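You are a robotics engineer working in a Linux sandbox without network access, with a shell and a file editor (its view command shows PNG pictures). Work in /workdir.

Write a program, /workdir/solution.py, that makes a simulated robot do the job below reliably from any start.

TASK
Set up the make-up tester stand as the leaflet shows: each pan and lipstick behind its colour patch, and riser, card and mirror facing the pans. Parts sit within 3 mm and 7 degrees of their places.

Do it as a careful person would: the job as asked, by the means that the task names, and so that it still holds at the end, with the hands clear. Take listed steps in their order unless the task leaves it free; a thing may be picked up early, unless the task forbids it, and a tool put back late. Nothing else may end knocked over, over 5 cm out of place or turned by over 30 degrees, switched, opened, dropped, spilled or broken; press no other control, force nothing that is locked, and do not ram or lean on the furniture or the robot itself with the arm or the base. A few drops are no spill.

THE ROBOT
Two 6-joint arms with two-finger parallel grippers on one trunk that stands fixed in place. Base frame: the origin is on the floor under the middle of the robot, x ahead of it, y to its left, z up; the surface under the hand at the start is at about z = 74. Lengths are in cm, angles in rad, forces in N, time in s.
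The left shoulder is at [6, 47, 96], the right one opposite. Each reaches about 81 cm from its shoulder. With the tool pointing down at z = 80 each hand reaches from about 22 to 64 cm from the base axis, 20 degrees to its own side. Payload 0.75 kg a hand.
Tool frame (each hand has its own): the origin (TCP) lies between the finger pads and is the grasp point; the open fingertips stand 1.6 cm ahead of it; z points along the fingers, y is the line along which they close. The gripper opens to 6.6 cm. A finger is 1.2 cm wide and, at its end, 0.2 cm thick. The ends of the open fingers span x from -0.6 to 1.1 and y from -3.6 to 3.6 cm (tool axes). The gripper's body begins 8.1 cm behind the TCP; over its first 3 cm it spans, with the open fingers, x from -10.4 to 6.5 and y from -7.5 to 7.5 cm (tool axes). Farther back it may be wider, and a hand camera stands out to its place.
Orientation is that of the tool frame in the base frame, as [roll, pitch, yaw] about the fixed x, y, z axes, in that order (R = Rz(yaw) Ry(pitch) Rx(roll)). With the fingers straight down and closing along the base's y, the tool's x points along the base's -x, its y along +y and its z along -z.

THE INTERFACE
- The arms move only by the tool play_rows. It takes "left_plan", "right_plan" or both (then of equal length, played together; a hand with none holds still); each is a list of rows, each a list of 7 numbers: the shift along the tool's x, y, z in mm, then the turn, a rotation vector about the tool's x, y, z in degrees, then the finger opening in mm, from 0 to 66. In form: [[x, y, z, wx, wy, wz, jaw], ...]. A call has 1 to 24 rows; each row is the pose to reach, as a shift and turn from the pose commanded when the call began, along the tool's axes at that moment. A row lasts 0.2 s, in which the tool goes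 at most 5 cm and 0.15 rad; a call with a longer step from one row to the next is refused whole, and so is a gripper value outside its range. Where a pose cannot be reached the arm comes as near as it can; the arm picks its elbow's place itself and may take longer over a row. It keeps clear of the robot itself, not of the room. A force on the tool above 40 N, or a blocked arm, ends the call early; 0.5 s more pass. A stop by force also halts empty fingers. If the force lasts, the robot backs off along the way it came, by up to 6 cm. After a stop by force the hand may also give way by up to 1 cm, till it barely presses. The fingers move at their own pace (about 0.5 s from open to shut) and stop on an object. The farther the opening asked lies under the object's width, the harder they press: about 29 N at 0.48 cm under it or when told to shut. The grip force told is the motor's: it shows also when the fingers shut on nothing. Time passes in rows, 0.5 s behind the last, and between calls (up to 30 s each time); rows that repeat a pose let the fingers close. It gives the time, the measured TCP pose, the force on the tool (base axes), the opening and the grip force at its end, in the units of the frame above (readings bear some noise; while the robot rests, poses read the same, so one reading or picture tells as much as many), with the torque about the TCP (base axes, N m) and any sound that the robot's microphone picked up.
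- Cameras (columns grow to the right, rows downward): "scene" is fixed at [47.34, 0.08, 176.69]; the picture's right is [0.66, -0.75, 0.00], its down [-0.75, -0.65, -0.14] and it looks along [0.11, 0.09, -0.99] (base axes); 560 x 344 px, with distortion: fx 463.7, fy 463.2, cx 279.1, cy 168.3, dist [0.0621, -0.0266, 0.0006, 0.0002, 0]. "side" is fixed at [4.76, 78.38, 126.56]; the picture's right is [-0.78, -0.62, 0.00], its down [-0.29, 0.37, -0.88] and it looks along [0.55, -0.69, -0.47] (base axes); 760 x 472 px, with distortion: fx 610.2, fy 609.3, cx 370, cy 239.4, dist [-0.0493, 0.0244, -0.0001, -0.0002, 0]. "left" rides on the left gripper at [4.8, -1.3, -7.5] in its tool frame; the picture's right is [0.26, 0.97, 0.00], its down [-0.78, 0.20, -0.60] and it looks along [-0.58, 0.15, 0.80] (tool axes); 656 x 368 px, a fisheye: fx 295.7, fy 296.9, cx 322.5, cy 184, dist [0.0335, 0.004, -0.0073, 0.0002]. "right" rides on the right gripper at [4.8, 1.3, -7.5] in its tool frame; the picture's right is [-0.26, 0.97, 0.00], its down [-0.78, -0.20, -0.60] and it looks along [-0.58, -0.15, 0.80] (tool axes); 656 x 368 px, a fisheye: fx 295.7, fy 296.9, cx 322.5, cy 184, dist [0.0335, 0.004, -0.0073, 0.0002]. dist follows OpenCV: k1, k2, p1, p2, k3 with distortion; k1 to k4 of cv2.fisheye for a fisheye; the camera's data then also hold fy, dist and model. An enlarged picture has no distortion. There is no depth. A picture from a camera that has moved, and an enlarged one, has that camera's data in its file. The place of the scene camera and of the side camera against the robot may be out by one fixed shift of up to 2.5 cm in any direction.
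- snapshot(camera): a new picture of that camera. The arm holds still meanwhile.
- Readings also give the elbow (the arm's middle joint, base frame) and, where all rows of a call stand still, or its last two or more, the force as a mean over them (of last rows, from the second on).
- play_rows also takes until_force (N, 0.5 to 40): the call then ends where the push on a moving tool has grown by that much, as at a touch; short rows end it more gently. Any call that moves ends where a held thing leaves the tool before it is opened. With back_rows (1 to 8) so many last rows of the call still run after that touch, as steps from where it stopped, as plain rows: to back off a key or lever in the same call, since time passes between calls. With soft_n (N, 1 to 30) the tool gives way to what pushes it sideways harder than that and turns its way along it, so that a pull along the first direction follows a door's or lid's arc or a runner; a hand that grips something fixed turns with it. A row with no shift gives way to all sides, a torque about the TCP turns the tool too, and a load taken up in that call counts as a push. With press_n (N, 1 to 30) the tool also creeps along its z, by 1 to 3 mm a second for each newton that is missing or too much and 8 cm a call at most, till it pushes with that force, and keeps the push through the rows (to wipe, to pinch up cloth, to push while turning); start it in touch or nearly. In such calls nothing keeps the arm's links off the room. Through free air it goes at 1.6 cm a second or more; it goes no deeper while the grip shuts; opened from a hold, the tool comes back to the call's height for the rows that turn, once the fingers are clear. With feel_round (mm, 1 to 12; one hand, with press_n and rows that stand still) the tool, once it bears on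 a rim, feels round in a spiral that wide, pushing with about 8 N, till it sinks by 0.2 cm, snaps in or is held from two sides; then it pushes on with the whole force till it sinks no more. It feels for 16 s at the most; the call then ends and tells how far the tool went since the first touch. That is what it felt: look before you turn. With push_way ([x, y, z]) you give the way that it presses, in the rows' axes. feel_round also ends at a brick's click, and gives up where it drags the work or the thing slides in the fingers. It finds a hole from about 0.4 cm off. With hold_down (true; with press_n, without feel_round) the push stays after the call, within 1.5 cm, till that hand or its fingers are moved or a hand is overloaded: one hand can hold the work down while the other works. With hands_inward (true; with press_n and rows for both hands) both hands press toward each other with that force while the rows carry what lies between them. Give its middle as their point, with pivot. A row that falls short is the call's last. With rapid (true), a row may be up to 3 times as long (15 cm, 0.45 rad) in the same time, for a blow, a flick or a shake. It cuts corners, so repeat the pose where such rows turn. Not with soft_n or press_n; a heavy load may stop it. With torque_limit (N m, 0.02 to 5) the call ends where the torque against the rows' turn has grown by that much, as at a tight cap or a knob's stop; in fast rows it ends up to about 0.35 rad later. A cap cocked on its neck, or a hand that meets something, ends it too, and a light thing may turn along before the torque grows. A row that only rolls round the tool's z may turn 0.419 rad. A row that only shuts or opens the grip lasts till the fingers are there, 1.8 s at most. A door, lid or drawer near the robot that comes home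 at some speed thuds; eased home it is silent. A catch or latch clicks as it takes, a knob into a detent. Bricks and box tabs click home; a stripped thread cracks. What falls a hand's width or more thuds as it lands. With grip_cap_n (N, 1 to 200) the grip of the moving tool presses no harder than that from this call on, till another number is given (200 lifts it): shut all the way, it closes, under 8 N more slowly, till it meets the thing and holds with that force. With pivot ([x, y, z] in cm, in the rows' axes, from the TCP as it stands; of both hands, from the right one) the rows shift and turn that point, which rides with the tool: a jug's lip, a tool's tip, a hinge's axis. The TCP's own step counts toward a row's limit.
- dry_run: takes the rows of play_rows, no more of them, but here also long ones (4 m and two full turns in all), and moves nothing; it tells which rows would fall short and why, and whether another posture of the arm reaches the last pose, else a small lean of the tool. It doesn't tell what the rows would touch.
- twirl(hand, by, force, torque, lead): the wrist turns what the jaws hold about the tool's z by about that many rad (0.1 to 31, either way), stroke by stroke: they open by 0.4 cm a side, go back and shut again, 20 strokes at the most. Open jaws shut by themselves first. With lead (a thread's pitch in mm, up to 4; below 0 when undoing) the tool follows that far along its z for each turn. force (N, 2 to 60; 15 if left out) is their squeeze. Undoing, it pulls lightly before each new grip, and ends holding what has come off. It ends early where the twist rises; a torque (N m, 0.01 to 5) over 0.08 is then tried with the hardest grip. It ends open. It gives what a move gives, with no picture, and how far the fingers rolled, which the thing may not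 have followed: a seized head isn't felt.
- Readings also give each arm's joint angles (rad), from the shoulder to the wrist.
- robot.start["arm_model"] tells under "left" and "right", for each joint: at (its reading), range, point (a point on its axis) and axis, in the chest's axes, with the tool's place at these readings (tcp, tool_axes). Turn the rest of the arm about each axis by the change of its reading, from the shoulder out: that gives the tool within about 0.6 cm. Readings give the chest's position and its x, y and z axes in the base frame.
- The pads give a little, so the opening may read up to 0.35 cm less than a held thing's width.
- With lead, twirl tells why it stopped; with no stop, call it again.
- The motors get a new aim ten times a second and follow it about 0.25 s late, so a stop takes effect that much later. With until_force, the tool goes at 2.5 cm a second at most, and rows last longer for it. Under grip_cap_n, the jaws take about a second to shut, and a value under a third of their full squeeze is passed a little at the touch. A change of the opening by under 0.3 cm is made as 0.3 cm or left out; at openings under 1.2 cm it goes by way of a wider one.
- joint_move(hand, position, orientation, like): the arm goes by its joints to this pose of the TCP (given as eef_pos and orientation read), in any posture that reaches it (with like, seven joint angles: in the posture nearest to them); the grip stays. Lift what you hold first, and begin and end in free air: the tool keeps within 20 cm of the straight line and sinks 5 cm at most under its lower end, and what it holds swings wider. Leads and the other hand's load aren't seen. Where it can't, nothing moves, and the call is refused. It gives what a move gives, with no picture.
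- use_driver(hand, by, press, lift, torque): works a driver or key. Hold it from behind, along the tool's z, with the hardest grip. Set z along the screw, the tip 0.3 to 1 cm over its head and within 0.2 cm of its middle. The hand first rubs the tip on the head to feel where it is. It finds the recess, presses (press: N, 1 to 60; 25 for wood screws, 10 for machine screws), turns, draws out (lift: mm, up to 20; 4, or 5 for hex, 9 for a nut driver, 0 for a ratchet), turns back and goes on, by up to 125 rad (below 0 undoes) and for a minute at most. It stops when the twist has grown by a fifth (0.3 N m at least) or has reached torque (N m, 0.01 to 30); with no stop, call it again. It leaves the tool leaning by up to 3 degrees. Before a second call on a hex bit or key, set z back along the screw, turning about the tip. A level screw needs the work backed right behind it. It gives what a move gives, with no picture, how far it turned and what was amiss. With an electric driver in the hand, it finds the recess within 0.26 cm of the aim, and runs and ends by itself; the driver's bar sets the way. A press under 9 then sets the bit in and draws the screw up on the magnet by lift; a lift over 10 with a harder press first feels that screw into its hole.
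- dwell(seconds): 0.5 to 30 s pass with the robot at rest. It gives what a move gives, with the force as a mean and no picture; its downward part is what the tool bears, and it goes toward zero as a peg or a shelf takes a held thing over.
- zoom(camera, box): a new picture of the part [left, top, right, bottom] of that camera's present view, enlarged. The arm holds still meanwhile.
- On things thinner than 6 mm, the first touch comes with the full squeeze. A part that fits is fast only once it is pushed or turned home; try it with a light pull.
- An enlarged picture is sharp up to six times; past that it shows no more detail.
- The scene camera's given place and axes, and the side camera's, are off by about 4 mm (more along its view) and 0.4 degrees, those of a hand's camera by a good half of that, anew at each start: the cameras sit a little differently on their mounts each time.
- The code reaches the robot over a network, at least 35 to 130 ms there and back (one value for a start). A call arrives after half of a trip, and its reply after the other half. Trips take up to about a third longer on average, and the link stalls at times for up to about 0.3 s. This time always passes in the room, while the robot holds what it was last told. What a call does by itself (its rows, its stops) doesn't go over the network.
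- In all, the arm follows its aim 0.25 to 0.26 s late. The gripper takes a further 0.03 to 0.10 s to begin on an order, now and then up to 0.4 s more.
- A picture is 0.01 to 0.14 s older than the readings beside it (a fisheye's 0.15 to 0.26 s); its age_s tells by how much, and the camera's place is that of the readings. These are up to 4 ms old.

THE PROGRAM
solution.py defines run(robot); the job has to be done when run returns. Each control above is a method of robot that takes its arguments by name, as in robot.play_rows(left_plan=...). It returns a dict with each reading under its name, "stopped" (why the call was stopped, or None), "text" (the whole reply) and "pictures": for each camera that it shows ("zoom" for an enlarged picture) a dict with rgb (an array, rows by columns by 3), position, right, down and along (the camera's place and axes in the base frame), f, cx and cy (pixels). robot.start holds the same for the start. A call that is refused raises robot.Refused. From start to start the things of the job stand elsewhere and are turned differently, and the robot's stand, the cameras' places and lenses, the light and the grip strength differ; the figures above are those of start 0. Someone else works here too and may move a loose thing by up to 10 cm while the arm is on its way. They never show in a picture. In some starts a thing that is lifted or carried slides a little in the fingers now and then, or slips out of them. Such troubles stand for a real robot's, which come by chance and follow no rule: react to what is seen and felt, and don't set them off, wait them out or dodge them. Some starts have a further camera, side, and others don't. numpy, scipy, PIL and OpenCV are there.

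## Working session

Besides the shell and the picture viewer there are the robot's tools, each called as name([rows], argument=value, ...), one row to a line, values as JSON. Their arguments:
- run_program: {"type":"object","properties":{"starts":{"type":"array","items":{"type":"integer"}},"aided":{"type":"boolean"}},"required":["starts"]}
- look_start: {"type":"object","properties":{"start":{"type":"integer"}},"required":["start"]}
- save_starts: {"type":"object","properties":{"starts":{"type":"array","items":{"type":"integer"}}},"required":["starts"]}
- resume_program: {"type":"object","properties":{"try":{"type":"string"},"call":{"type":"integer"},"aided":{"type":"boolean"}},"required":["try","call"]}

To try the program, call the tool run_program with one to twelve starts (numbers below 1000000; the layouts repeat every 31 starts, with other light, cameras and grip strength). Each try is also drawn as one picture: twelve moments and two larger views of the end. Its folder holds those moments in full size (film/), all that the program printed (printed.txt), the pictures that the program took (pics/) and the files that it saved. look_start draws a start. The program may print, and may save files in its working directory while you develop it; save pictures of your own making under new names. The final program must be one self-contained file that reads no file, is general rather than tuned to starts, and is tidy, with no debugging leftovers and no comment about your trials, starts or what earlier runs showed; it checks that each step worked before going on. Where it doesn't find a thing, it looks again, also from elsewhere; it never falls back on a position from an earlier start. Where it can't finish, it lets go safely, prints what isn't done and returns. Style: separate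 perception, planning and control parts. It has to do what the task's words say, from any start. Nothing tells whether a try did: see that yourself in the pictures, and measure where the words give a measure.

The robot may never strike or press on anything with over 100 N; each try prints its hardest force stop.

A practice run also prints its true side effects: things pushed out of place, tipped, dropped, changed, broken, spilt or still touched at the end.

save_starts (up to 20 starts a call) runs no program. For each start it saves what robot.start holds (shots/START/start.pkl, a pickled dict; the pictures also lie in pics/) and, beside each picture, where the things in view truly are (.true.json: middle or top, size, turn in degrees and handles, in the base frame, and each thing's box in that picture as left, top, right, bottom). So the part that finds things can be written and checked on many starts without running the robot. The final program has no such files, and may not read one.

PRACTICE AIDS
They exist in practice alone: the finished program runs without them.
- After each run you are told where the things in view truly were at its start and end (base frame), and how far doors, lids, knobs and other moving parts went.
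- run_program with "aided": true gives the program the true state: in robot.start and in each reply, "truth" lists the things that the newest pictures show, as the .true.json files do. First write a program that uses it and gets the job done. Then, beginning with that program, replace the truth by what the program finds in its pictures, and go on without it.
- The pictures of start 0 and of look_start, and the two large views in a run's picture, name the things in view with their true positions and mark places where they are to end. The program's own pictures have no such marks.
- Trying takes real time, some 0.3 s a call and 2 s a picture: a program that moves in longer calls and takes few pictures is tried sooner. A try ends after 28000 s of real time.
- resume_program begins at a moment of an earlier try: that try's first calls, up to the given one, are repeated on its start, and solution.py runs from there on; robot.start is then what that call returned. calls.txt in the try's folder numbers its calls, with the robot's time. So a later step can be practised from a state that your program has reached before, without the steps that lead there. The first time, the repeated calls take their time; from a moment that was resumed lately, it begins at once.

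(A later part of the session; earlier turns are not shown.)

run_program(starts=[63,68,71,74])

```text
start 63: the program ran to its end; ended at 663 s after 290 calls; force stops 0; side effects: none; picture: runs/024_start63/film.png
truly, at the start (base frame, cm): white tester base middle [56.1, 13.4, 76.1], turned -90.0 degrees; black lipstick riser middle [41.3, 12.0, 75.4], turned -110.0 degrees; blue eyeshadow pan middle [41.5, 29.7, 74.7], turned -98.0 degrees; grey eyeshadow pan middle [43.1, 35.0, 74.7], turned 95.0 degrees; brown eyeshadow pan middle [39.9, 24.0, 74.7], turned -75.0 degrees; pink eyeshadow pan middle [47.7, 32.7, 74.7], turned -88.0 degrees; orange eyeshadow pan middle [54.0, 33.6, 74.7], turned -97.0 degrees; green eyeshadow pan middle [47.4, 40.3, 74.7], turned -100.0 degrees; gold eyeshadow pan middle [60.2, 31.1, 74.7], turned -123.0 degrees; purple eyeshadow pan middle [63.1, 38.5, 74.7], turned -68.0 degrees; orange tester lipstick middle [40.4, 0.3, 77.7], turned -50.0 degrees; purple tester lipstick middle [44.5, -15.2, 77.7], turned -109.0 degrees; red tester lipstick middle [44.9, -0.7, 77.7], turned -77.0 degrees; pink tester lipstick middle [39.5, -10.0, 77.7], turned -59.0 degrees; big blusher brush middle [55.5, -8.7, 80.9], turned -82.0 degrees; slim eyeshadow brush middle [56.1, -13.2, 80.7], turned -82.0 degrees
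truly, at the end (base frame, cm): white tester base middle [56.1, 13.4, 76.1], turned -90.0 degrees; black lipstick riser middle [59.6, 16.9, 77.0], turned -90.0 degrees; blue eyeshadow pan middle [41.5, 29.7, 74.7], turned -98.0 degrees; grey eyeshadow pan middle [43.1, 35.0, 74.7], turned 95.0 degrees; brown eyeshadow pan middle [39.9, 24.0, 74.7], turned -75.0 degrees; pink eyeshadow pan middle [47.7, 32.7, 74.7], turned -88.0 degrees; orange eyeshadow pan middle [54.0, 33.6, 74.7], turned -97.0 degrees; green eyeshadow pan middle [47.4, 40.3, 74.7], turned -100.0 degrees; gold eyeshadow pan middle [60.2, 31.1, 74.7], turned -123.0 degrees; purple eyeshadow pan middle [63.1, 38.5, 74.7], turned -68.0 degrees; orange tester lipstick middle [59.6, 15.0, 80.6], turned -90.0 degrees; purple tester lipstick middle [59.6, 11.0, 80.6], turned 90.0 degrees; red tester lipstick middle [44.9, -0.7, 77.7], turned -77.0 degrees; pink tester lipstick middle [39.5, -10.0, 77.7], turned -59.0 degrees; big blusher brush middle [55.5, -8.7, 80.9], turned -82.0 degrees; slim eyeshadow brush middle [56.1, -13.2, 80.7], turned -82.0 degrees
290 calls 625s Trouble: the card is not where it was. | Trouble: the purple lipstick slipped out of the fingers. | Trouble: the purple lipstick is not where it was. | Trouble: the purple lipstick is not where it was. | Trouble: the purple lipstick is not where it was. | Trouble: the orange lipstick slipped out of the fingers. | undone []

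start 68: the program ran to its end; ended at 471 s after 166 calls; force stops 0; side effects: none; picture: runs/024_start68/film.png
truly, at the start (base frame, cm): white tester base middle [55.6, 12.8, 76.1], turned -91.0 degrees; black lipstick riser middle [39.3, 18.9, 75.4], turned -93.0 degrees; blue eyeshadow pan middle [44.8, 28.4, 74.7], turned -97.0 degrees; grey eyeshadow pan middle [50.9, 45.5, 74.7], turned -99.0 degrees; brown eyeshadow pan middle [50.1, 31.9, 74.7], turned -54.0 degrees; pink eyeshadow pan middle [45.5, 38.7, 74.7], turned -92.0 degrees; orange eyeshadow pan middle [57.5, 28.7, 74.7], turned -89.0 degrees; green eyeshadow pan middle [54.4, 39.4, 74.7], turned 31.0 degrees; gold eyeshadow pan middle [62.4, 29.6, 74.7], turned -91.0 degrees; purple eyeshadow pan middle [69.1, 40.5, 74.7], turned -101.0 degrees; orange tester lipstick middle [41.4, 3.9, 77.7], turned -55.0 degrees; purple tester lipstick middle [39.9, -11.8, 77.7], turned -132.0 degrees; red tester lipstick middle [52.9, -11.4, 77.7], turned -77.0 degrees; pink tester lipstick middle [46.4, -12.5, 77.7], turned -69.0 degrees; big blusher brush middle [58.4, -8.9, 80.9], turned -93.0 degrees; slim eyeshadow brush middle [58.1, -13.4, 80.7], turned -93.0 degrees
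truly, at the end (base frame, cm): white tester base middle [55.6, 12.8, 76.1], turned -91.0 degrees; black lipstick riser middle [59.2, 16.2, 77.0], turned -92.0 degrees; blue eyeshadow pan middle [44.8, 28.4, 74.7], turned -97.0 degrees; grey eyeshadow pan middle [50.9, 45.5, 74.7], turned -99.0 degrees; brown eyeshadow pan middle [50.1, 31.9, 74.7], turned -54.0 degrees; pink eyeshadow pan middle [45.5, 38.7, 74.7], turned -92.0 degrees; orange eyeshadow pan middle [57.5, 28.7, 74.7], turned -89.0 degrees; green eyeshadow pan middle [54.4, 39.4, 74.7], turned 31.0 degrees; gold eyeshadow pan middle [62.4, 29.6, 74.7], turned -91.0 degrees; purple eyeshadow pan middle [69.1, 40.5, 74.7], turned -101.0 degrees; orange tester lipstick middle [41.4, 3.9, 77.7], turned -55.0 degrees; purple tester lipstick middle [39.9, -11.8, 77.7], turned -132.0 degrees; red tester lipstick middle [52.9, -11.4, 77.7], turned -77.0 degrees; pink tester lipstick middle [46.4, -12.5, 77.7], turned -69.0 degrees; big blusher brush middle [58.4, -8.9, 80.9], turned -93.0 degrees; slim eyeshadow brush middle [58.1, -13.4, 80.7], turned -93.0 degrees
166 calls 486s Trouble: the mirror is not where it was. | Trouble: the mirror slipped out of the fingers. | Trouble: the mirror or its place was not found. | Trouble: the mirror or its place was not found. | Trouble: the mirror or its place was not found. | Trouble: the mirror or its place was not found. | Trouble: the mirror or its place was not found. | Trouble: the mirror or its place was not found. | undone ['mirror']

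start 71: the program ran to its end; ended at 863 s after 249 calls; force stops 0; side effects: ts small on the floor; picture: runs/024_start71/film.png
truly, at the start (base frame, cm): white tester base middle [56.8, 13.0, 76.1], turned -91.0 degrees; black lipstick riser middle [41.2, 16.1, 75.4], turned -72.0 degrees; blue eyeshadow pan middle [39.8, 32.4, 74.7], turned -93.0 degrees; grey eyeshadow pan middle [51.5, 45.5, 74.7], turned -96.0 degrees; brown eyeshadow pan middle [45.3, 29.6, 74.7], turned -71.0 degrees; pink eyeshadow pan middle [40.1, 38.7, 74.7], turned -64.0 degrees; orange eyeshadow pan middle [51.4, 29.3, 74.7], turned -116.0 degrees; green eyeshadow pan middle [57.1, 32.8, 74.7], turned -76.0 degrees; gold eyeshadow pan middle [62.6, 29.8, 74.7], turned -85.0 degrees; purple eyeshadow pan middle [60.2, 43.4, 74.7], turned -176.0 degrees; orange tester lipstick middle [41.8, 0.9, 77.7], turned 14.0 degrees; purple tester lipstick middle [41.9, -13.7, 77.7], turned 34.0 degrees; red tester lipstick middle [62.2, -7.2, 77.7], turned -111.0 degrees; pink tester lipstick middle [50.4, -11.6, 77.7], turned -88.0 degrees; big blusher brush middle [56.4, -9.8, 80.9], turned -89.0 degrees; slim eyeshadow brush middle [56.5, -14.3, 80.7], turned -89.0 degrees
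truly, at the end (base frame, cm): white tester base middle [56.9, 13.0, 76.1], turned -91.0 degrees; black lipstick riser middle [60.5, 16.4, 77.0], turned -91.0 degrees; blue eyeshadow pan middle [39.8, 32.4, 74.7], turned -93.0 degrees; grey eyeshadow pan middle [51.5, 45.5, 74.7], turned -96.0 degrees; brown eyeshadow pan middle [45.3, 29.6, 74.7], turned -71.0 degrees; pink eyeshadow pan middle [40.1, 38.7, 74.7], turned -64.0 degrees; orange eyeshadow pan middle [51.4, 29.3, 74.7], turned -116.0 degrees; green eyeshadow pan middle [57.1, 32.8, 74.7], turned -76.0 degrees; gold eyeshadow pan middle [62.6, 29.8, 74.7], turned -85.0 degrees; purple eyeshadow pan middle [60.2, 43.4, 74.7], turned -176.0 degrees; orange tester lipstick middle [41.8, 0.9, 77.7], turned 14.0 degrees; purple tester lipstick middle [43.3, -16.4, 74.9], turned 30.0 degrees; red tester lipstick middle [62.2, -7.2, 77.7], turned -111.0 degrees; pink tester lipstick middle [50.4, -11.6, 77.7], turned -88.0 degrees; big blusher brush middle [51.9, 6.2, 82.1], turned 145.0 degrees; slim eyeshadow brush middle [26.1, -10.3, 0.4], turned 125.0 degrees
249 calls 900s Trouble: the big brush slipped out of the fingers. | Trouble: the slim brush slipped out of the fingers. | Trouble: the slim brush or its place was not found. | Trouble: the slim brush or its place was not found. | Trouble: the slim brush or its place was not found. | Trouble: the slim brush or its place was not found. | Trouble: the slim brush or its place was not found. | Trouble: the slim brush or its place was not found. | undone ['slim brush']

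start 74: the program ran to its end; ended at 1314 s after 454 calls; force stops 0; side effects: ts blue on the floor; picture: runs/024_start74/film.png
truly, at the start (base frame, cm): white tester base middle [50.1, 14.3, 76.1], turned -95.0 degrees; black lipstick riser middle [34.0, 17.5, 75.4], turned -86.0 degrees; blue eyeshadow pan middle [34.8, 31.3, 74.7], turned -70.0 degrees; grey eyeshadow pan middle [38.5, 39.9, 74.7], turned -177.0 degrees; brown eyeshadow pan middle [43.7, 32.2, 74.7], turned -100.0 degrees; pink eyeshadow pan middle [45.4, 38.0, 74.7], turned -73.0 degrees; orange eyeshadow pan middle [52.4, 30.4, 74.7], turned 54.0 degrees; green eyeshadow pan middle [51.7, 39.8, 74.7], turned -66.0 degrees; gold eyeshadow pan middle [57.7, 30.9, 74.7], turned -102.0 degrees; purple eyeshadow pan middle [57.4, 39.5, 74.7], turned -93.0 degrees; orange tester lipstick middle [36.0, -6.3, 77.7], turned -96.0 degrees; purple tester lipstick middle [39.6, -2.8, 77.7], turned -91.0 degrees; red tester lipstick middle [52.0, -2.7, 77.7], turned -115.0 degrees; pink tester lipstick middle [40.6, -12.1, 77.7], turned -97.0 degrees; big blusher brush middle [52.2, -10.3, 80.9], turned -106.0 degrees; slim eyeshadow brush middle [50.9, -14.6, 80.7], turned -106.0 degrees
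truly, at the end (base frame, cm): white tester base middle [50.1, 14.3, 76.1], turned -95.0 degrees; black lipstick riser middle [54.0, 17.4, 77.0], turned -96.0 degrees; blue eyeshadow pan middle [33.1, 59.1, 0.7], turned -174.0 degrees; grey eyeshadow pan middle [39.1, 40.2, 74.7], turned -171.0 degrees; brown eyeshadow pan middle [43.7, 32.2, 74.7], turned -100.0 degrees; pink eyeshadow pan middle [45.4, 38.0, 74.7], turned -73.0 degrees; orange eyeshadow pan middle [52.4, 30.4, 74.7], turned 54.0 degrees; green eyeshadow pan middle [48.8, 11.9, 75.8], turned -95.0 degrees; gold eyeshadow pan middle [57.7, 30.9, 74.7], turned -102.0 degrees; purple eyeshadow pan middle [57.4, 39.5, 74.7], turned -93.0 degrees; orange tester lipstick middle [36.0, -6.3, 77.7], turned -96.0 degrees; purple tester lipstick middle [39.6, -2.8, 77.7], turned -91.0 degrees; red tester lipstick middle [52.0, -2.7, 77.7], turned -115.0 degrees; pink tester lipstick middle [40.6, -12.1, 77.7], turned -97.0 degrees; big blusher brush middle [52.3, -10.1, 80.9], turned -106.0 degrees; slim eyeshadow brush middle [51.1, -14.4, 80.7], turned -106.0 degrees
454 calls 1187s Trouble: the green pan slipped out of the fingers. | Trouble: the green pan is not where it was. | Trouble: the blue pan slipped out of the fingers. | Trouble: the blue pan or its place was not found. | Trouble: the blue pan or its place was not found. | Trouble: the blue pan or its place was not found. | Trouble: the blue pan or its place was not found. | Trouble: the blue pan or its place was not found. | undone ['blue pan', 'card', 'mirror']
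```

```bash
cd /workdir && f() { grep -v "  look\|^  found [0-9]*  \|sunk\|  part\|not found" | cut -c1-130; }; awk '/^== card/,/^== orange/' runs/024_start63/log.txt | f; echo ----; awk '/^== mirror/,/^xx/' runs/024_start68/log.txt | f | head; echo ----; awk '/^== card/,/^xx/' runs/024_start74/log.txt | f | head -40
```

```text
== card call 66
card cost 2.29 [('right', 45, 0.0), ('left', 45, 0.0)] 3 3
Trouble: the card is not where it was.
card cost 1.42 [('right', 45, 0.0), ('left', 45, 0.0)] 3 3
   miss [-0.05 -0.    1.39] [ 0.2 -0.2 -0.1]
   seen [0.08 0.04 0.22] [-0.5 -0.4  0. ]
   left card [0.04 0.02 0.19] [ 3.4 -0.4 -0.1] 0.85 0.93 / 0.84 0.92
== purple lipstick call 121
purple lipstick cost 0.31 [('right', 25, 0.0), ('right', 25, 0.0)] 2 0
DROPPED purple lipstick 134
Trouble: the purple lipstick slipped out of the fingers.
  found 139 purpleL(42.4,-15.8,168) 0.6s
purple lipstick cost 1.29 [('right', 55, 0.0), ('right', 55, 0.0)] 2 0
Trouble: the purple lipstick is not where it was.
  found 145 purpleL(42.4,-15.8,168) 0.5s
purple lipstick cost 1.35 [('right', 50, 0.0), ('right', 50, 0.0)] 2 0
Trouble: the purple lipstick is not where it was.
  found 151 purpleL(42.4,-15.8,168) 1.1s
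purple lipstick cost 1.57 [('right', 60, 0.0), ('right', 60, 0.0)] 2 0
Trouble: the purple lipstick is not where it was.
  found 157 purpleL(42.4,-15.8,168) 0.5s
purple lipstick cost 2.81 [('right', 40, 0.0), ('right', 40, 0.0)] 2 0
purple lipstick cost 0.21 [('left', 30, 0.0), ('left', 30, 0.0)] 2 0
   miss [0.27 0.08 1.6 ] [ 0.8 -1.5 -0.1]
   miss [-0.01 -0.08  1.79] [-0.   0.3  0.2]
   left purple lipstick [-0.08 -0.04 -0.04] [ 0.4 -0.6 -0.5] 0.78 0.85 / 0.78 0.85
== orange lipstick call 203
----
== mirror call 94
mirror cost 2.38 [('right', 49, 0.0), ('left', 56, 0.0)] 3 0
Trouble: the mirror is not where it was.
  found 100 holder(59.8,-11.6,-90) 2.3s
mirror cost 2.71 [('right', 75, 0.0), ('left', 56, 0.0)] 3 0
DROPPED mirror 112
Trouble: the mirror slipped out of the fingers.
   left riser [-0.03  0.05  0.03] [ 0.3  0.1 -0.2] 0.80 0.93 / 0.80 0.93
   left card [0.02 0.05 0.17] [ 1.8 -0.2 -0.2] 0.50 0.81 / 0.50 0.81
undone ['mirror']
----
== card call 175
card cost 1.86 [('right', 30, 0.0), ('left', 30, 0.0)] 3 0
DROPPED card 186
Trouble: the card slipped out of the fingers.
  found 206 card(62.1,34.3,90) 1.1s
card cost 3.2 [('left', 15, -21), ('left', 15, -21)] 2 0
  found 210 card(61.5,5.1,90) 0.7s
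Trouble: the card is not where it was.
  found 220 card(61.4,34.4,90) 1.8s
card cost 2.68 [('left', 15, -21), ('left', 15, -21)] 2 0
  found 225 card(61.3,25.7,90) 2.2s
Trouble: the card is not where it was.
  found 228 card(61.8,5.0,90) 2.2s
  found 262 card(62.2,34.3,84) 1.0s
  found 274 card(62.2,34.3,90) 1.1s
  found 286 card(62.9,34.3,99) 1.9s
card cost 5.13 [('left', 30, -28), ('left', 30, -28)] 2 0
Trouble: the card is not where it was.
  found 322 card(61.8,34.3,87) 1.2s
  found 324 card(62.7,34.3,101) 1.5s
  found 332 card(61.5,24.1,90) 1.8s
card cost 2.79 [('left', 15, -21), ('left', 15, -21)] 2 0
Trouble: the card is not where it was.
  found 340 card(61.7,5.1,90) 1.9s
== mirror call 342
  found 360 card(44.4,28.2,174) 2.9s
mirror cost 2.09 [('right', 49, 0.0), ('left', 56, 0.0)] 3 0
  found 376 holder(50.4,-13.7,-107) foot(62.3,-9.5,62) 3.3s
Trouble: the mirror is not where it was.
mirror cost 1.24 [('right', 45, 0.0), ('right', 45, 0.0)] 2 0
DROPPED mirror 389
Trouble: the mirror slipped out of the fingers.
  found 410 card(62.2,34.3,90) 4.5s
  found 418 card(44.6,28.2,174) 4.3s
   left green pan [0.05 0.02 0.09] [-1.9 -0.9  0.9] 0.87 0.90 / 0.88 0.90
   left riser [0.01 0.06 0.01] [ 0.4 -0.1 -0.2] 0.85 0.96 / 0.85 0.96
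undone ['blue pan', 'card', 'mirror']
```

```bash
cd /workdir && grep -B3 "card is not where" runs/024_start63/log.txt | cut -c1-140; grep -B3 "purple lipstick is not where" runs/024_start63/log.txt | cut -c1-140 | head -4; grep -B4 "mirror is not where" runs/024_start68/log.txt runs/024_start74/log.txt -h | cut -c1-140; grep -A6 "slipped" runs/024_start68/log.txt | cut -c1-140; grep -A6 "card slipped\|mirror slipped" runs/024_start74/log.txt | cut -c1-140
```

```text
  part [82] 0.78/0.97/512 [ 0.13 -0.03 -0.16] [-1.2 -0.4  0.3]
  look 85 l 0.21cm 0.1d  0.6s
  part [85] 0.99/0.12/96 [-0.1   0.09 -0.04] [ 0.3 -0.1 -0.5]
Trouble: the card is not where it was.
purple lipstick cost 1.29 [('right', 55, 0.0), ('right', 55, 0.0)] 2 0
  look 142 r 0.13cm 0.2d  0.3s
  found 142  0.6s
Trouble: the purple lipstick is not where it was.
== mirror call 94
mirror cost 2.38 [('right', 49, 0.0), ('left', 56, 0.0)] 3 0
  look 98 r 0.06cm 0.2d mirror:0.9/0.2/152 0.2s
  found 98  1.9s
Trouble: the mirror is not where it was.
--
mirror cost 2.09 [('right', 49, 0.0), ('left', 56, 0.0)] 3 0
  look 376 r 0.42cm 0.5d base:0.5/1.0/74 mirror:0.1/0.3/141 big brush:0.1/0.3/127 slim brush:0.0/0.1/102 0.4s
  found 376  0.9s
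  found 376 holder(50.4,-13.7,-107) foot(62.3,-9.5,62) 3.3s
Trouble: the mirror is not where it was.
Trouble: the mirror slipped out of the fingers.
  look 117 r 0.27cm 0.3d base:0.4/0.9/512 0.8s
  found 117  2.6s
  look 119 r 0.07cm 0.2d base:0.5/0.9/568 leaflet:0.2/0.5/35 0.9s
  found 119  2.7s
  look 122 l 0.14cm 0.3d base:0.8/1.0/683 leaflet:0.3/0.8/86 0.9s
  found 122  3.1s
Trouble: the card slipped out of the fingers.
  look 194 l 0.13cm 0.2d base:0.9/1.0/625 0.8s
  found 194  1.2s
  look 197 r 0.19cm 0.4d base:0.9/0.9/398 mirror:0.1/0.5/139 big brush:0.1/0.1/175 slim brush:0.1/0.2/160 0.7s
  found 197  1.1s
  look 200 l 0.11cm 0.2d base:0.9/1.0/538 0.7s
  found 200  0.9s
--
Trouble: the mirror slipped out of the fingers.
  look 395 r 0.09cm 0.3d base:1.0/0.9/402 1.0s
  found 395  6.9s
  look 398 l 0.10cm 0.2d base:0.9/0.9/590 1.6s
  found 398  6.2s
  look 400 l 0.07cm 0.1d base:0.9/0.9/581 card:0.0/0.2/77 0.9s
  found 400  5.1s
```

```bash
cd /workdir && wc -l src/*.py && ls tmp runs | head -150 && df -h . | tail -1
```

```text
    42 src/p00_head.py
   221 src/p10_geometry.py
   114 src/p20_parts.py
   237 src/p25_things.py
   298 src/p30_vision.py
   138 src/p35_survey.py
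   129 src/p38_look.py
    69 src/p40_kinematics.py
    85 src/p45_calibration.py
   295 src/p50_planning.py
   144 src/p60_control.py
   359 src/p70_job.py
  2131 total
runs:
003_start0
004_start0
005_start0
006_start21
006_start22
007_start0
008_start1
008_start29
009_start2
009_start3
010_start2
011_start2
012_start12
012_start16
012_start22
012_start25
012_start29
012_start7
013_start0
014_start0
015_start0
015_start22
016_start0
016_start16
016_start22
016_start25
016_start3
016_start30
017_start0
018_start0
019_start2
019_start22
019_start25
019_start3
019_start4
019_start7
020_start2
020_start25
020_start3
020_start36
020_start39
020_start40
020_start41
020_start42
020_start44
020_start45
020_start46
020_start47
021_start63
021_start68
021_start71
021_start74
021_start75
021_start78
021_start79
021_start80
021_start81
021_start82
021_start83
021_start87
022_start87
023_start44
023_start87
024_start63
024_start68
024_start71
024_start74

tmp:
D.pkl
__pycache__
arm0.py
b1.py
b2.py
bundle0.pkl
bundle1.pkl
c1.py
c2.py
cd.py
cs.py
ctl.py
d1.py
d2.py
dbg.py
dev.py
e1.pkl
e1.py
e2.py
e3.pkl
e3.py
e4.pkl
e4.py
e5.py
e6.py
e7.py
ed.py
ex.py
f1.py
feet.pkl
full.py
geo.py
ins.py
k1.py
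kin.py
lay.py
lk.py
m.png
m1.png
mm.py
mont.py
off.py
ov.py
pl.py
pl2.py
po.py
pv.py
raw.py
rect.py
rect2.py
s1.py
s2.py
s3.py
s4.py
s5.py
s6.py
s7.py
scenes0.png
scenes1.png
scenes2.png
short.json
short.py
sl.py
sol.py
src_ctx5
src_ctx6
st1.pkl
st1.py
st2.py
st3.py
t.py
t1.py
t10.py
t2.py
t2b.py
t3.py
t4.py
t5.py
t6.py
t7.py
/dev/vda        252G   11G   71G  13% /
```

```bash
cd /workdir && cat src/p00*.py src/p20*.py src/p25*.py
```

```text
"""Sets up the make-up tester stand in the order of its leaflet."""
import contextlib
import functools
import itertools
import math
from dataclasses import dataclass, field, replace

import cv2
import numpy as np
from scipy.spatial import ConvexHull
from scipy.spatial.transform import Rotation

TABLE_Z = 74.0

# Colour of a top face under white balance, then the range of shading that it shows.
COLOURS = {
    'table': ((0.39, 0.57, 0.58), 0.25, 1.3),
    'glass': ((0.39, 0.57, 0.58), 0.2, 1.3),
    'white': ((1.00, 1.00, 1.00), 0.5, 1.7),
    'shade': ((0.55, 0.58, 0.58), 0.4, 1.35),
    'black': ((0.20, 0.21, 0.21), 0.1, 1.4),
    'brass': ((0.90, 0.78, 0.37), 0.2, 1.5),
    'wood': ((0.85, 0.65, 0.42), 0.25, 1.2),
    'blue': ((0.26, 0.43, 0.77), 0.14, 1.3),
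    'brown': ((0.50, 0.34, 0.24), 0.14, 1.3),
    'gold': ((0.92, 0.75, 0.30), 0.14, 1.3),
    'green': ((0.30, 0.63, 0.36), 0.14, 1.3),
    'grey': ((0.49, 0.51, 0.53), 0.14, 1.3),
    'orange': ((0.96, 0.55, 0.25), 0.14, 1.3),
    'pink': ((0.96, 0.65, 0.77), 0.14, 1.3),
    'purple': ((0.52, 0.33, 0.70), 0.14, 1.3),
    'red': ((0.80, 0.22, 0.24), 0.14, 1.3),
    'rose': ((0.92, 0.50, 0.68), 0.14, 1.3),
    'card': ((0.95, 0.72, 0.82), 0.35, 1.2),
    'blush': ((0.88, 0.56, 0.69), 0.35, 1.2),
    'cream': ((0.92, 0.84, 0.81), 0.35, 1.2),
    'petrol': ((0.20, 0.50, 0.52), 0.25, 1.2),
    'hair': ((0.42, 0.33, 0.27), 0.14, 1.3),
}
COLOUR_INDEX = {name: index for index, name in enumerate(COLOURS)}


# ---------------------------------------------------------------------------
# The kit. A part's x runs to the right and its y to the back, as seen from its front.
# ---------------------------------------------------------------------------

PLATE_TOP = 1.6
COLUMNS = (-9.5, -5.5, -1.5, 2.5)
PAN_ROWS = ((-1.1, ('pink', 'purple', 'blue', 'green')), (-5.6, ('grey', 'gold', 'orange', 'brown')))
LIPSTICK_ROW = ('red', 'rose', 'orange', 'purple')
RISER_AT, SLOT_AT, SOCKET_AT = (-3.5, 3.5), (-3.5, 7.0), (8.6, 3.6)
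BIG_TUBE_AT, SMALL_TUBE_AT = (6.8, -4.8), (10.3, -2.2)


def white_block(width, depth, low, high, at=(0, 0)):
    """Only the top of a white block stands out; its sides fade into their shadow."""
    return block('white', width, depth, high - 0.02, high, at), block('shade', width, depth, low, high - 0.02, at, False)


def base_shape():
    solids = [*white_block(24, 16.4, 0, PLATE_TOP), *white_block(13, 1.5, PLATE_TOP, 3.0, SLOT_AT),
              block('brass', 2.35, 2.35, PLATE_TOP, 3.57, SOCKET_AT),
              lathed('brass', [(0.94, PLATE_TOP), (0.94, 4.2)], BIG_TUBE_AT),
              lathed('brass', [(0.74, PLATE_TOP), (0.74, 4.2)], SMALL_TUBE_AT)]
    solids += [lathed('brass', [(0.35, PLATE_TOP), (0.35, 2.2), (0.2, 2.4)], (RISER_AT[0] + side, RISER_AT[1]))
               for side in (-6, 6)]
    marks = [Mark(colour, 'white', rectangle(2.4, 0.55), shifted(x, y - 1.9, PLATE_TOP + 0.005))
             for y, colours in PAN_ROWS for x, colour in zip(COLUMNS, colours)]
    return Shape(solids, marks)


def pan_shape(colour):
    return Shape([block(colour, 2.67, 2.67, 0, 1.45)], step=0.12)


def lipstick_shape(colour):
    return Shape([block(colour, 1.86, 1.86, 0, 4.14), lathed('brass', [(0.735, 4.14), (0.735, 5.55)]),
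                  lathed(colour, [(0.61, 5.55), (0.61, 6.3), (0.43, 7.0), (0.15, 7.3)])], step=0.15)


def riser_shape():
    marks = [Mark(colour, 'black', rectangle(2.03, 1.15), shifted(x - RISER_AT[0], -1.705, 1.75) @ turned('x', 90))
             for x, colour in zip(COLUMNS, LIPSTICK_ROW)]
    return Shape([block('black', 16, 3.4, 0, 2.78)], marks)


def card_shape():
    corners = rectangle(12, 13) + (0, 6.5)
    prints = [('card', corners)]
    for colour, radius, middle in (('blush', 4.85, (-3.65, 1.65)), ('cream', 4.05, (4.05, 1.35))):
        blob = np.clip(circle(radius, 40) + middle, corners[0], corners[2])
        prints.append((colour, blob[ConvexHull(blob).vertices]))
    return Shape([block('white', 12, 0.3, 0, 13)],
                 [Mark(colour, 'white', outline, shifted(y=-0.155) @ turned('x', 90)) for colour, outline in prints])


def mirror_shape():
    disc = [(x, side * 0.325, 9.9 + z) for side in (-1, 1) for x, z in circle(2.88, 32)]
    glass = Mark('glass', 'brass', circle(2.6, 32), shifted(0, -0.33, 9.9) @ turned('x', 90))
    return Shape([block('brass', 0.8, 0.8, 0, 7.05), Solid('brass', disc)], [glass], step=0.15)


def big_brush_shape():
    return Shape([lathed('pink', [(0.6, 0), (0.6, 7.8)]), lathed('brass', [(0.64, 7.8), (0.64, 9.8)]),
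                  lathed('hair', [(0.64, 9.8), (1.14, 10.6), (1.27, 11.5), (1.0, 12.4), (0.3, 12.9)])], step=0.15)


def slim_brush_shape():
    return Shape([lathed('petrol', [(0.38, 0), (0.38, 8.8)]), lathed('brass', [(0.43, 8.8), (0.43, 10.8)]),
                  lathed('hair', [(0.43, 10.8), (0.47, 11.6), (0.15, 12.5)])], step=0.15)


def holder_shape():
    return Shape([block('wood', 15.6, 3.96, 0, 3.0)])


def foot_shape():
    return Shape([block('wood', 10, 4, 0, 0.6), block('wood', 10, 1.6, 0.6, 2.4)])


def leaflet_shape():
    return Shape([block('white', 42, 0.3, low, high, (0, 0.15), high < 20).moved(turned('x', -15))
                  for low, high in ((0.1, 3), (3, 12), (12, 31.2))], step=0.5)


TABLE = (Shape([block('table', 200, 200, -3, 0, outlined=False)]), shifted(50, 0, TABLE_Z))
WALL = Shape([block('white', 120, 2, 0, 60, (0, 14.5), False)])
TRUNK = (Shape([block('black', 34, 130, 0, 11, outlined=False)]), shifted(2, 0, TABLE_Z))
FOREARM = Shape([block('black', 5.5, 5.5, -26, 2.5, outlined=False)])
SPOT = Shape([lathed('table', [(3.2, 0.5), (3.2, 4)], outlined=False)])
FINGERTIP, WIDEST = np.array([0.38, 0.0, 1.7]), 6.6


@functools.lru_cache(maxsize=2)
def palm_shape(side):
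    """The gripper without its fingers, in the tool's axes; side is the sign of the camera's y."""
    return Shape([block('black', 5.4, 15, -11, -8.1, (0.15, 0), False),
                  block('black', 2.8, 2.8, -9.7, -6.9, (5.3, 1.4 * side), False),
                  block('black', 5.6, 6, -14, -8.1, (-7.8, 0), False),
                  block('black', 10, 6, -14, -10, (-2, 0), False), block('black', 6, 6, -22, -11, outlined=False)])


@functools.lru_cache(maxsize=64)
def finger_shape(opening):
    """Both fingers in the tool's axes; only their wedges are outlined."""
    solids = []
    for side in (-1, 1):
        wedge = [(x, y, 1.7) for x in (-0.12, 0.88) for y in (0.027, 0.196)]
        wedge += [(x, y, -3.5) for x in (-1.22, 1.98) for y in (0.497, 2.27)]
        root = [(x, y, z) for x, z in ((-1.3, -3.4), (2.1, -3.4), (-2.2, -4.2), (2.95, -4.2), (-2.2, -8.1), (2.4, -8.1),
                                       (2.95, -5.4)) for y in (0.49, 2.55)]
        solids += [Solid('black', [(x, side * (opening / 2 + y), z) for x, y, z in corners], corners is wedge)
                   for corners in (wedge, root)]
    return Shape(solids, step=0.15)


class Thing:
    """Something in the room. It lies at offset from its parent: another thing, an arm, or None for the world."""
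    done, strayed, seats, fallen = False, False, (), None

    def __init__(self, name, shape, period=360, parent=None, offset=None):
        self.name, self.shape, self.period = name, shape, period
        self.parent, self.offset = parent, offset
        self.doubt, self.play, self.yaws = 0.1, 2, np.arange(0, period, 15 if shape.radius < 5 else 7.5)
        self.confirmed, self.sought, self.front_evidence, self.lost_at = False, False, 0.0, None

    @property
    def pose(self):
        if self.parent is None:
            return self.offset
        return None if self.parent.pose is None else self.parent.pose @ self.offset

    def put(self, pose, parent=None):
        self.parent, self.offset = parent, pose if parent is None else inverse(parent.pose) @ pose

    def lose(self):
        self.strayed, self.sought = self.strayed or self.confirmed or self.parent is not None, False
        self.lost_at, self.parent, self.offset = self.place, None, None

    @property
    def place(self):
        """Where it is, or was last known to be."""
        return self.root.lost_at if self.pose is None else self.pose[:3, 3]

    @property
    def expected(self):
        """The pose from which a fit starts."""
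        return self.pose

    @property
    def root(self):
        """The thing that stands on the table and bears this one."""
        return self.parent.root if isinstance(self.parent, Thing) else self

    @property
    def spread(self):
        """How far it may lie on its parent from where it is known, in its own axes. In a hole it may lean by play."""
        turn = math.degrees(self.doubt / max(self.shape.radius, 3))
        if self.parent is None:
            return level_spread(self.pose, self.doubt, turn)
        return spread(self.doubt, self.doubt, 0.07, self.play, 1.5, max(turn, 1.5) * (self.period > 45))

    @property
    def rests(self):
        """Each attitude in which it may be on the table, with the yaws to try; one that was lost may have fallen."""
        toppled = self.strayed and self.fallen is not None
        return [(np.eye(4), self.yaws), *[(self.fallen, np.arange(0, 360, 8))] * toppled]

    @property
    def turns(self):
        """The turns after which it looks the same."""
        return [turned('z', yaw) for yaw in range(0, 360, self.period)]


@dataclass(eq=False)
class Seat:
    """A place for a part: a pose in the axes of host, or of the world if that is None, sunk in by depth.

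    slant tells by how many degrees the part is meant to lean there, within the play of its hole.
    """
    host: Thing
    offset: np.ndarray
    depth: float = 0.0
    slant: float = 0.0

    @property
    def pose(self):
        return self.offset if self.host is None else self.host.pose @ self.offset

    def turned(self, turn):
        return Seat(self.host, self.offset @ turn, self.depth)

    def slanted(self, degrees):
        return Seat(self.host, self.offset @ turned('x', degrees), self.depth, abs(degrees))

    def raised(self, height):
        """The part's pose when drawn up by height: along its own axis out of a hole, straight up off a top."""
        return self.pose @ shifted(z=height) if self.depth else shifted(z=height) @ self.pose


@dataclass(eq=False)
class Grasp:
    """A pose of the tool in a part's axes, and the part's width there.

    A part beyond an upright grasp is approached with a lean (degrees about its x) and tipped toward the robot.
    """
    pose: np.ndarray
    width: float
    cost: float
    lean: float = 0.0

    @property
    def opening(self):
        """How wide the fingers are on their way in."""
        return min(self.width + 2 + 4.4 * abs(math.sin(math.radians(self.lean))), WIDEST)

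    def entry(self):
        """The tool's pose in the axes of the part before that is tipped."""
        return turned_about(carry(self.pose, FINGERTIP), 'x', self.lean) @ self.pose

    def tipping(self):
        return turned_about((0, -2 * np.sign(self.lean), -1), 'x', 0.62 * self.lean)


def grasp_at(tip, heading, tilt, width, cost):
    """The fingertips at tip, closing across heading and pointing along it by tilt from straight down."""
    pose = shifted(*tip) @ turned('z', heading) @ turned('y', 180 - tilt) @ shifted(*-FINGERTIP)
    return Grasp(pose, width, cost)


def low_grasps(height, width, tilts, best_tilt, headings=(0,)):
    """Grasps on a part's upright axis with the fingers' lowest corner at height."""
    return [grasp_at((0, 0, height + 0.5 * abs(math.sin(math.radians(tilt)))), heading, tilt, width,
                     abs(tilt - best_tilt) / 40 + 0.5 * (tilt < 0)) for heading in headings for tilt in tilts]


def card_grasps():
    upright = [grasp_at((x, 0, z), heading, tilt, 0.3, abs(x) / 12 + (11.1 - z) / 10 + abs(tilt) / 120)
               for x in (-4.5, -2.5, 0, 2.5, 4.5) for z in (11.1, 8.6) for heading in (0, 180) for tilt in range(-90, 91, 15)]
    return upright + [Grasp(grasp.pose, grasp.width, grasp.cost + 0.5 + abs(lean) / 15, lean)
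                      for grasp in upright if carry(grasp.pose, FINGERTIP)[2] > 11 and grasp.pose[2, 2] < -0.6
                      for lean in range(-42, 43, 7) if lean]


def mirror_grasps():
    on_stem = [grasp_at((0, 0, z), heading, tilt, 0.8, abs(tilt - 45) / 60 + abs(z - 5) / 5)
               for z in (4, 5, 6) for heading in (0, 90, 180, 270) for tilt in (-75, -60, -45, *range(35, 90, 7))]
    on_disc = [grasp_at(carry(turned('z', heading) @ turned('y', -tilt), (0, 0, 0.8)) + (0, 0, 9.9), heading, tilt,
                        0.65, 0.5 + abs(tilt) / 120) for heading in (0, 180) for tilt in range(-90, 91, 15)]
    return on_stem + on_disc


def brush_grasps(width):
    return [grasp_at((0, 0, z), 0, tilt, width, abs(tilt - 40) / 60 + abs(z - 5) / 6 + 0.5 * (tilt < 0))
            for z in (4, 5, 6, 7.3) for tilt in (-60, -45, *range(30, 80, 6))]


def lying(height, lean=90):
    """The attitude of a part that has fallen on its back."""
    return shifted(z=height) @ turned('x', -lean)


class Part(Thing):
    """A thing that belongs at the seat home. One that cannot stand alone waits at the seat stand."""

    def __init__(self, name, shape, period, grasps, home, stand=None, fallen=None):
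        super().__init__(name, shape, period, *((stand.host, stand.offset) if stand else ()))
        self.grasps, self.home, self.stand, self.fallen = grasps, home, stand, fallen
        self.seats = [seat for seat in (home, stand) if seat]
        self.slants, self.failed, self.seated = (0,), set(), None

    def lose(self):
        super().lose()
        self.seated = None

    @property
    def done(self):
        return self.seated is not None and self.parent is self.home.host

    @property
    def expected(self):
        return rigid(self.pose[:3, :3], self.seated.pose[:3, 3]) if self.done else self.pose

    @property
    def seat(self):
        """Where it rests now."""
        depth = max([seat.depth for seat in self.seats if seat.host is self.parent], default=0)
        return Seat(self.parent, self.offset, depth)


class Scene:
    """All things of the job, with the parts in the leaflet's order."""

    def __init__(self):
        base, leaflet = Thing('base', base_shape()), Thing('leaflet', leaflet_shape())
        holder, foot = Thing('holder', holder_shape()), Thing('foot', foot_shape())
        pans = [Part(f'{colour} pan', pan_shape(colour), 90, low_grasps(0.62, 2.67, range(-25, 41, 5), 15),
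                     Seat(base, shifted(x, y, PLATE_TOP - 0.5), 0.5))
                for y, colours in PAN_ROWS for x, colour in reversed(list(zip(COLUMNS, colours)))]
        riser = Part('riser', riser_shape(), 360, low_grasps(1.0, 3.4, range(-45, 46, 5), 10, (0, 180)),
                     Seat(base, shifted(*RISER_AT, PLATE_TOP), 0.8))
        card = Part('card', card_shape(), 360, card_grasps(), Seat(base, shifted(*SLOT_AT, 2.0), 1.0),
                    Seat(foot, shifted(0, 0, 1.0), 1.4))
        lipsticks = [Part(f'{colour} lipstick', lipstick_shape(colour), 90, low_grasps(2.3, 1.86, range(-40, 61, 5), 25),
                          Seat(riser, shifted(x - RISER_AT[0], 0, 1.38), 1.4), fallen=lying(0.93))
                     for x, colour in reversed(list(zip(COLUMNS, LIPSTICK_ROW)))]
        mirror = Part('mirror', mirror_shape(), 360, mirror_grasps(), Seat(base, shifted(*SOCKET_AT, 1.8), 1.77),
                      Seat(holder, shifted(4.7, 0, 0.4), 2.6), lying(0.4))
        brushes = [Part('big brush', big_brush_shape(), 18, brush_grasps(1.2), Seat(base, shifted(*BIG_TUBE_AT, PLATE_TOP), 2.6),
                        Seat(holder, shifted(-5.5, 0, 0.4), 2.6), lying(0.6, 86.7)),
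                   Part('slim brush', slim_brush_shape(), 18, brush_grasps(0.76), Seat(base, shifted(*SMALL_TUBE_AT, PLATE_TOP), 2.6),
                        Seat(holder, shifted(-1.0, 0, 0.4), 2.6), lying(0.38))]
        base.doubt, leaflet.yaws, card.play, card.slants = 0, np.arange(-105, -74, 5), 4, range(-9, 10, 3)
        self.base, self.leaflet, self.card, self.trodden = base, leaflet, card, {}
        self.parts = [*pans, riser, card, *lipsticks, mirror, *brushes]
        self.things = [base, leaflet, holder, foot, *self.parts]

    @property
    def missing(self):
        return [thing for thing in self.things if thing.parent is None and thing.pose is None]

    def settle(self, thing, pose):
        """Notes that a thing stands on the table at pose, and so that there is table under it."""
        thing.put(pose)
        thing.doubt, thing.confirmed = 0.6 * (thing is not self.base), thing in (self.base, self.leaflet)
        for one in (thing, *self.load(thing)):
            one.front_evidence = 0.0
        self.trodden[thing] = carry(pose, thing.shape.solids[0].points)[:, :2]

    def load(self, thing):
        """All things that sit in this one."""
        return [one for child in self.things if child.parent is thing for one in (child, *self.load(child))]

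    def assembly(self, thing):
        """The shape of a thing together with all that sits in it."""
        solids, marks = list(thing.shape.solids), list(thing.shape.marks)
        for child in self.things:
            if child.parent is thing:
                inner = self.assembly(child)
                solids += [solid.moved(child.offset) for solid in inner.solids]
                marks += [mark.moved(child.offset) for mark in inner.marks]
        return thing.shape if len(solids) == len(thing.shape.solids) else Shape(solids, marks)

    def standing(self, without=()):
        """The things whose place is known and that no hand holds."""
        return [thing for thing in self.things if thing not in without and thing.pose is not None and thing.root.parent is None]

    def bodies(self, without=()):
        return [(thing.shape, thing.pose) for thing in self.standing(without)]
```

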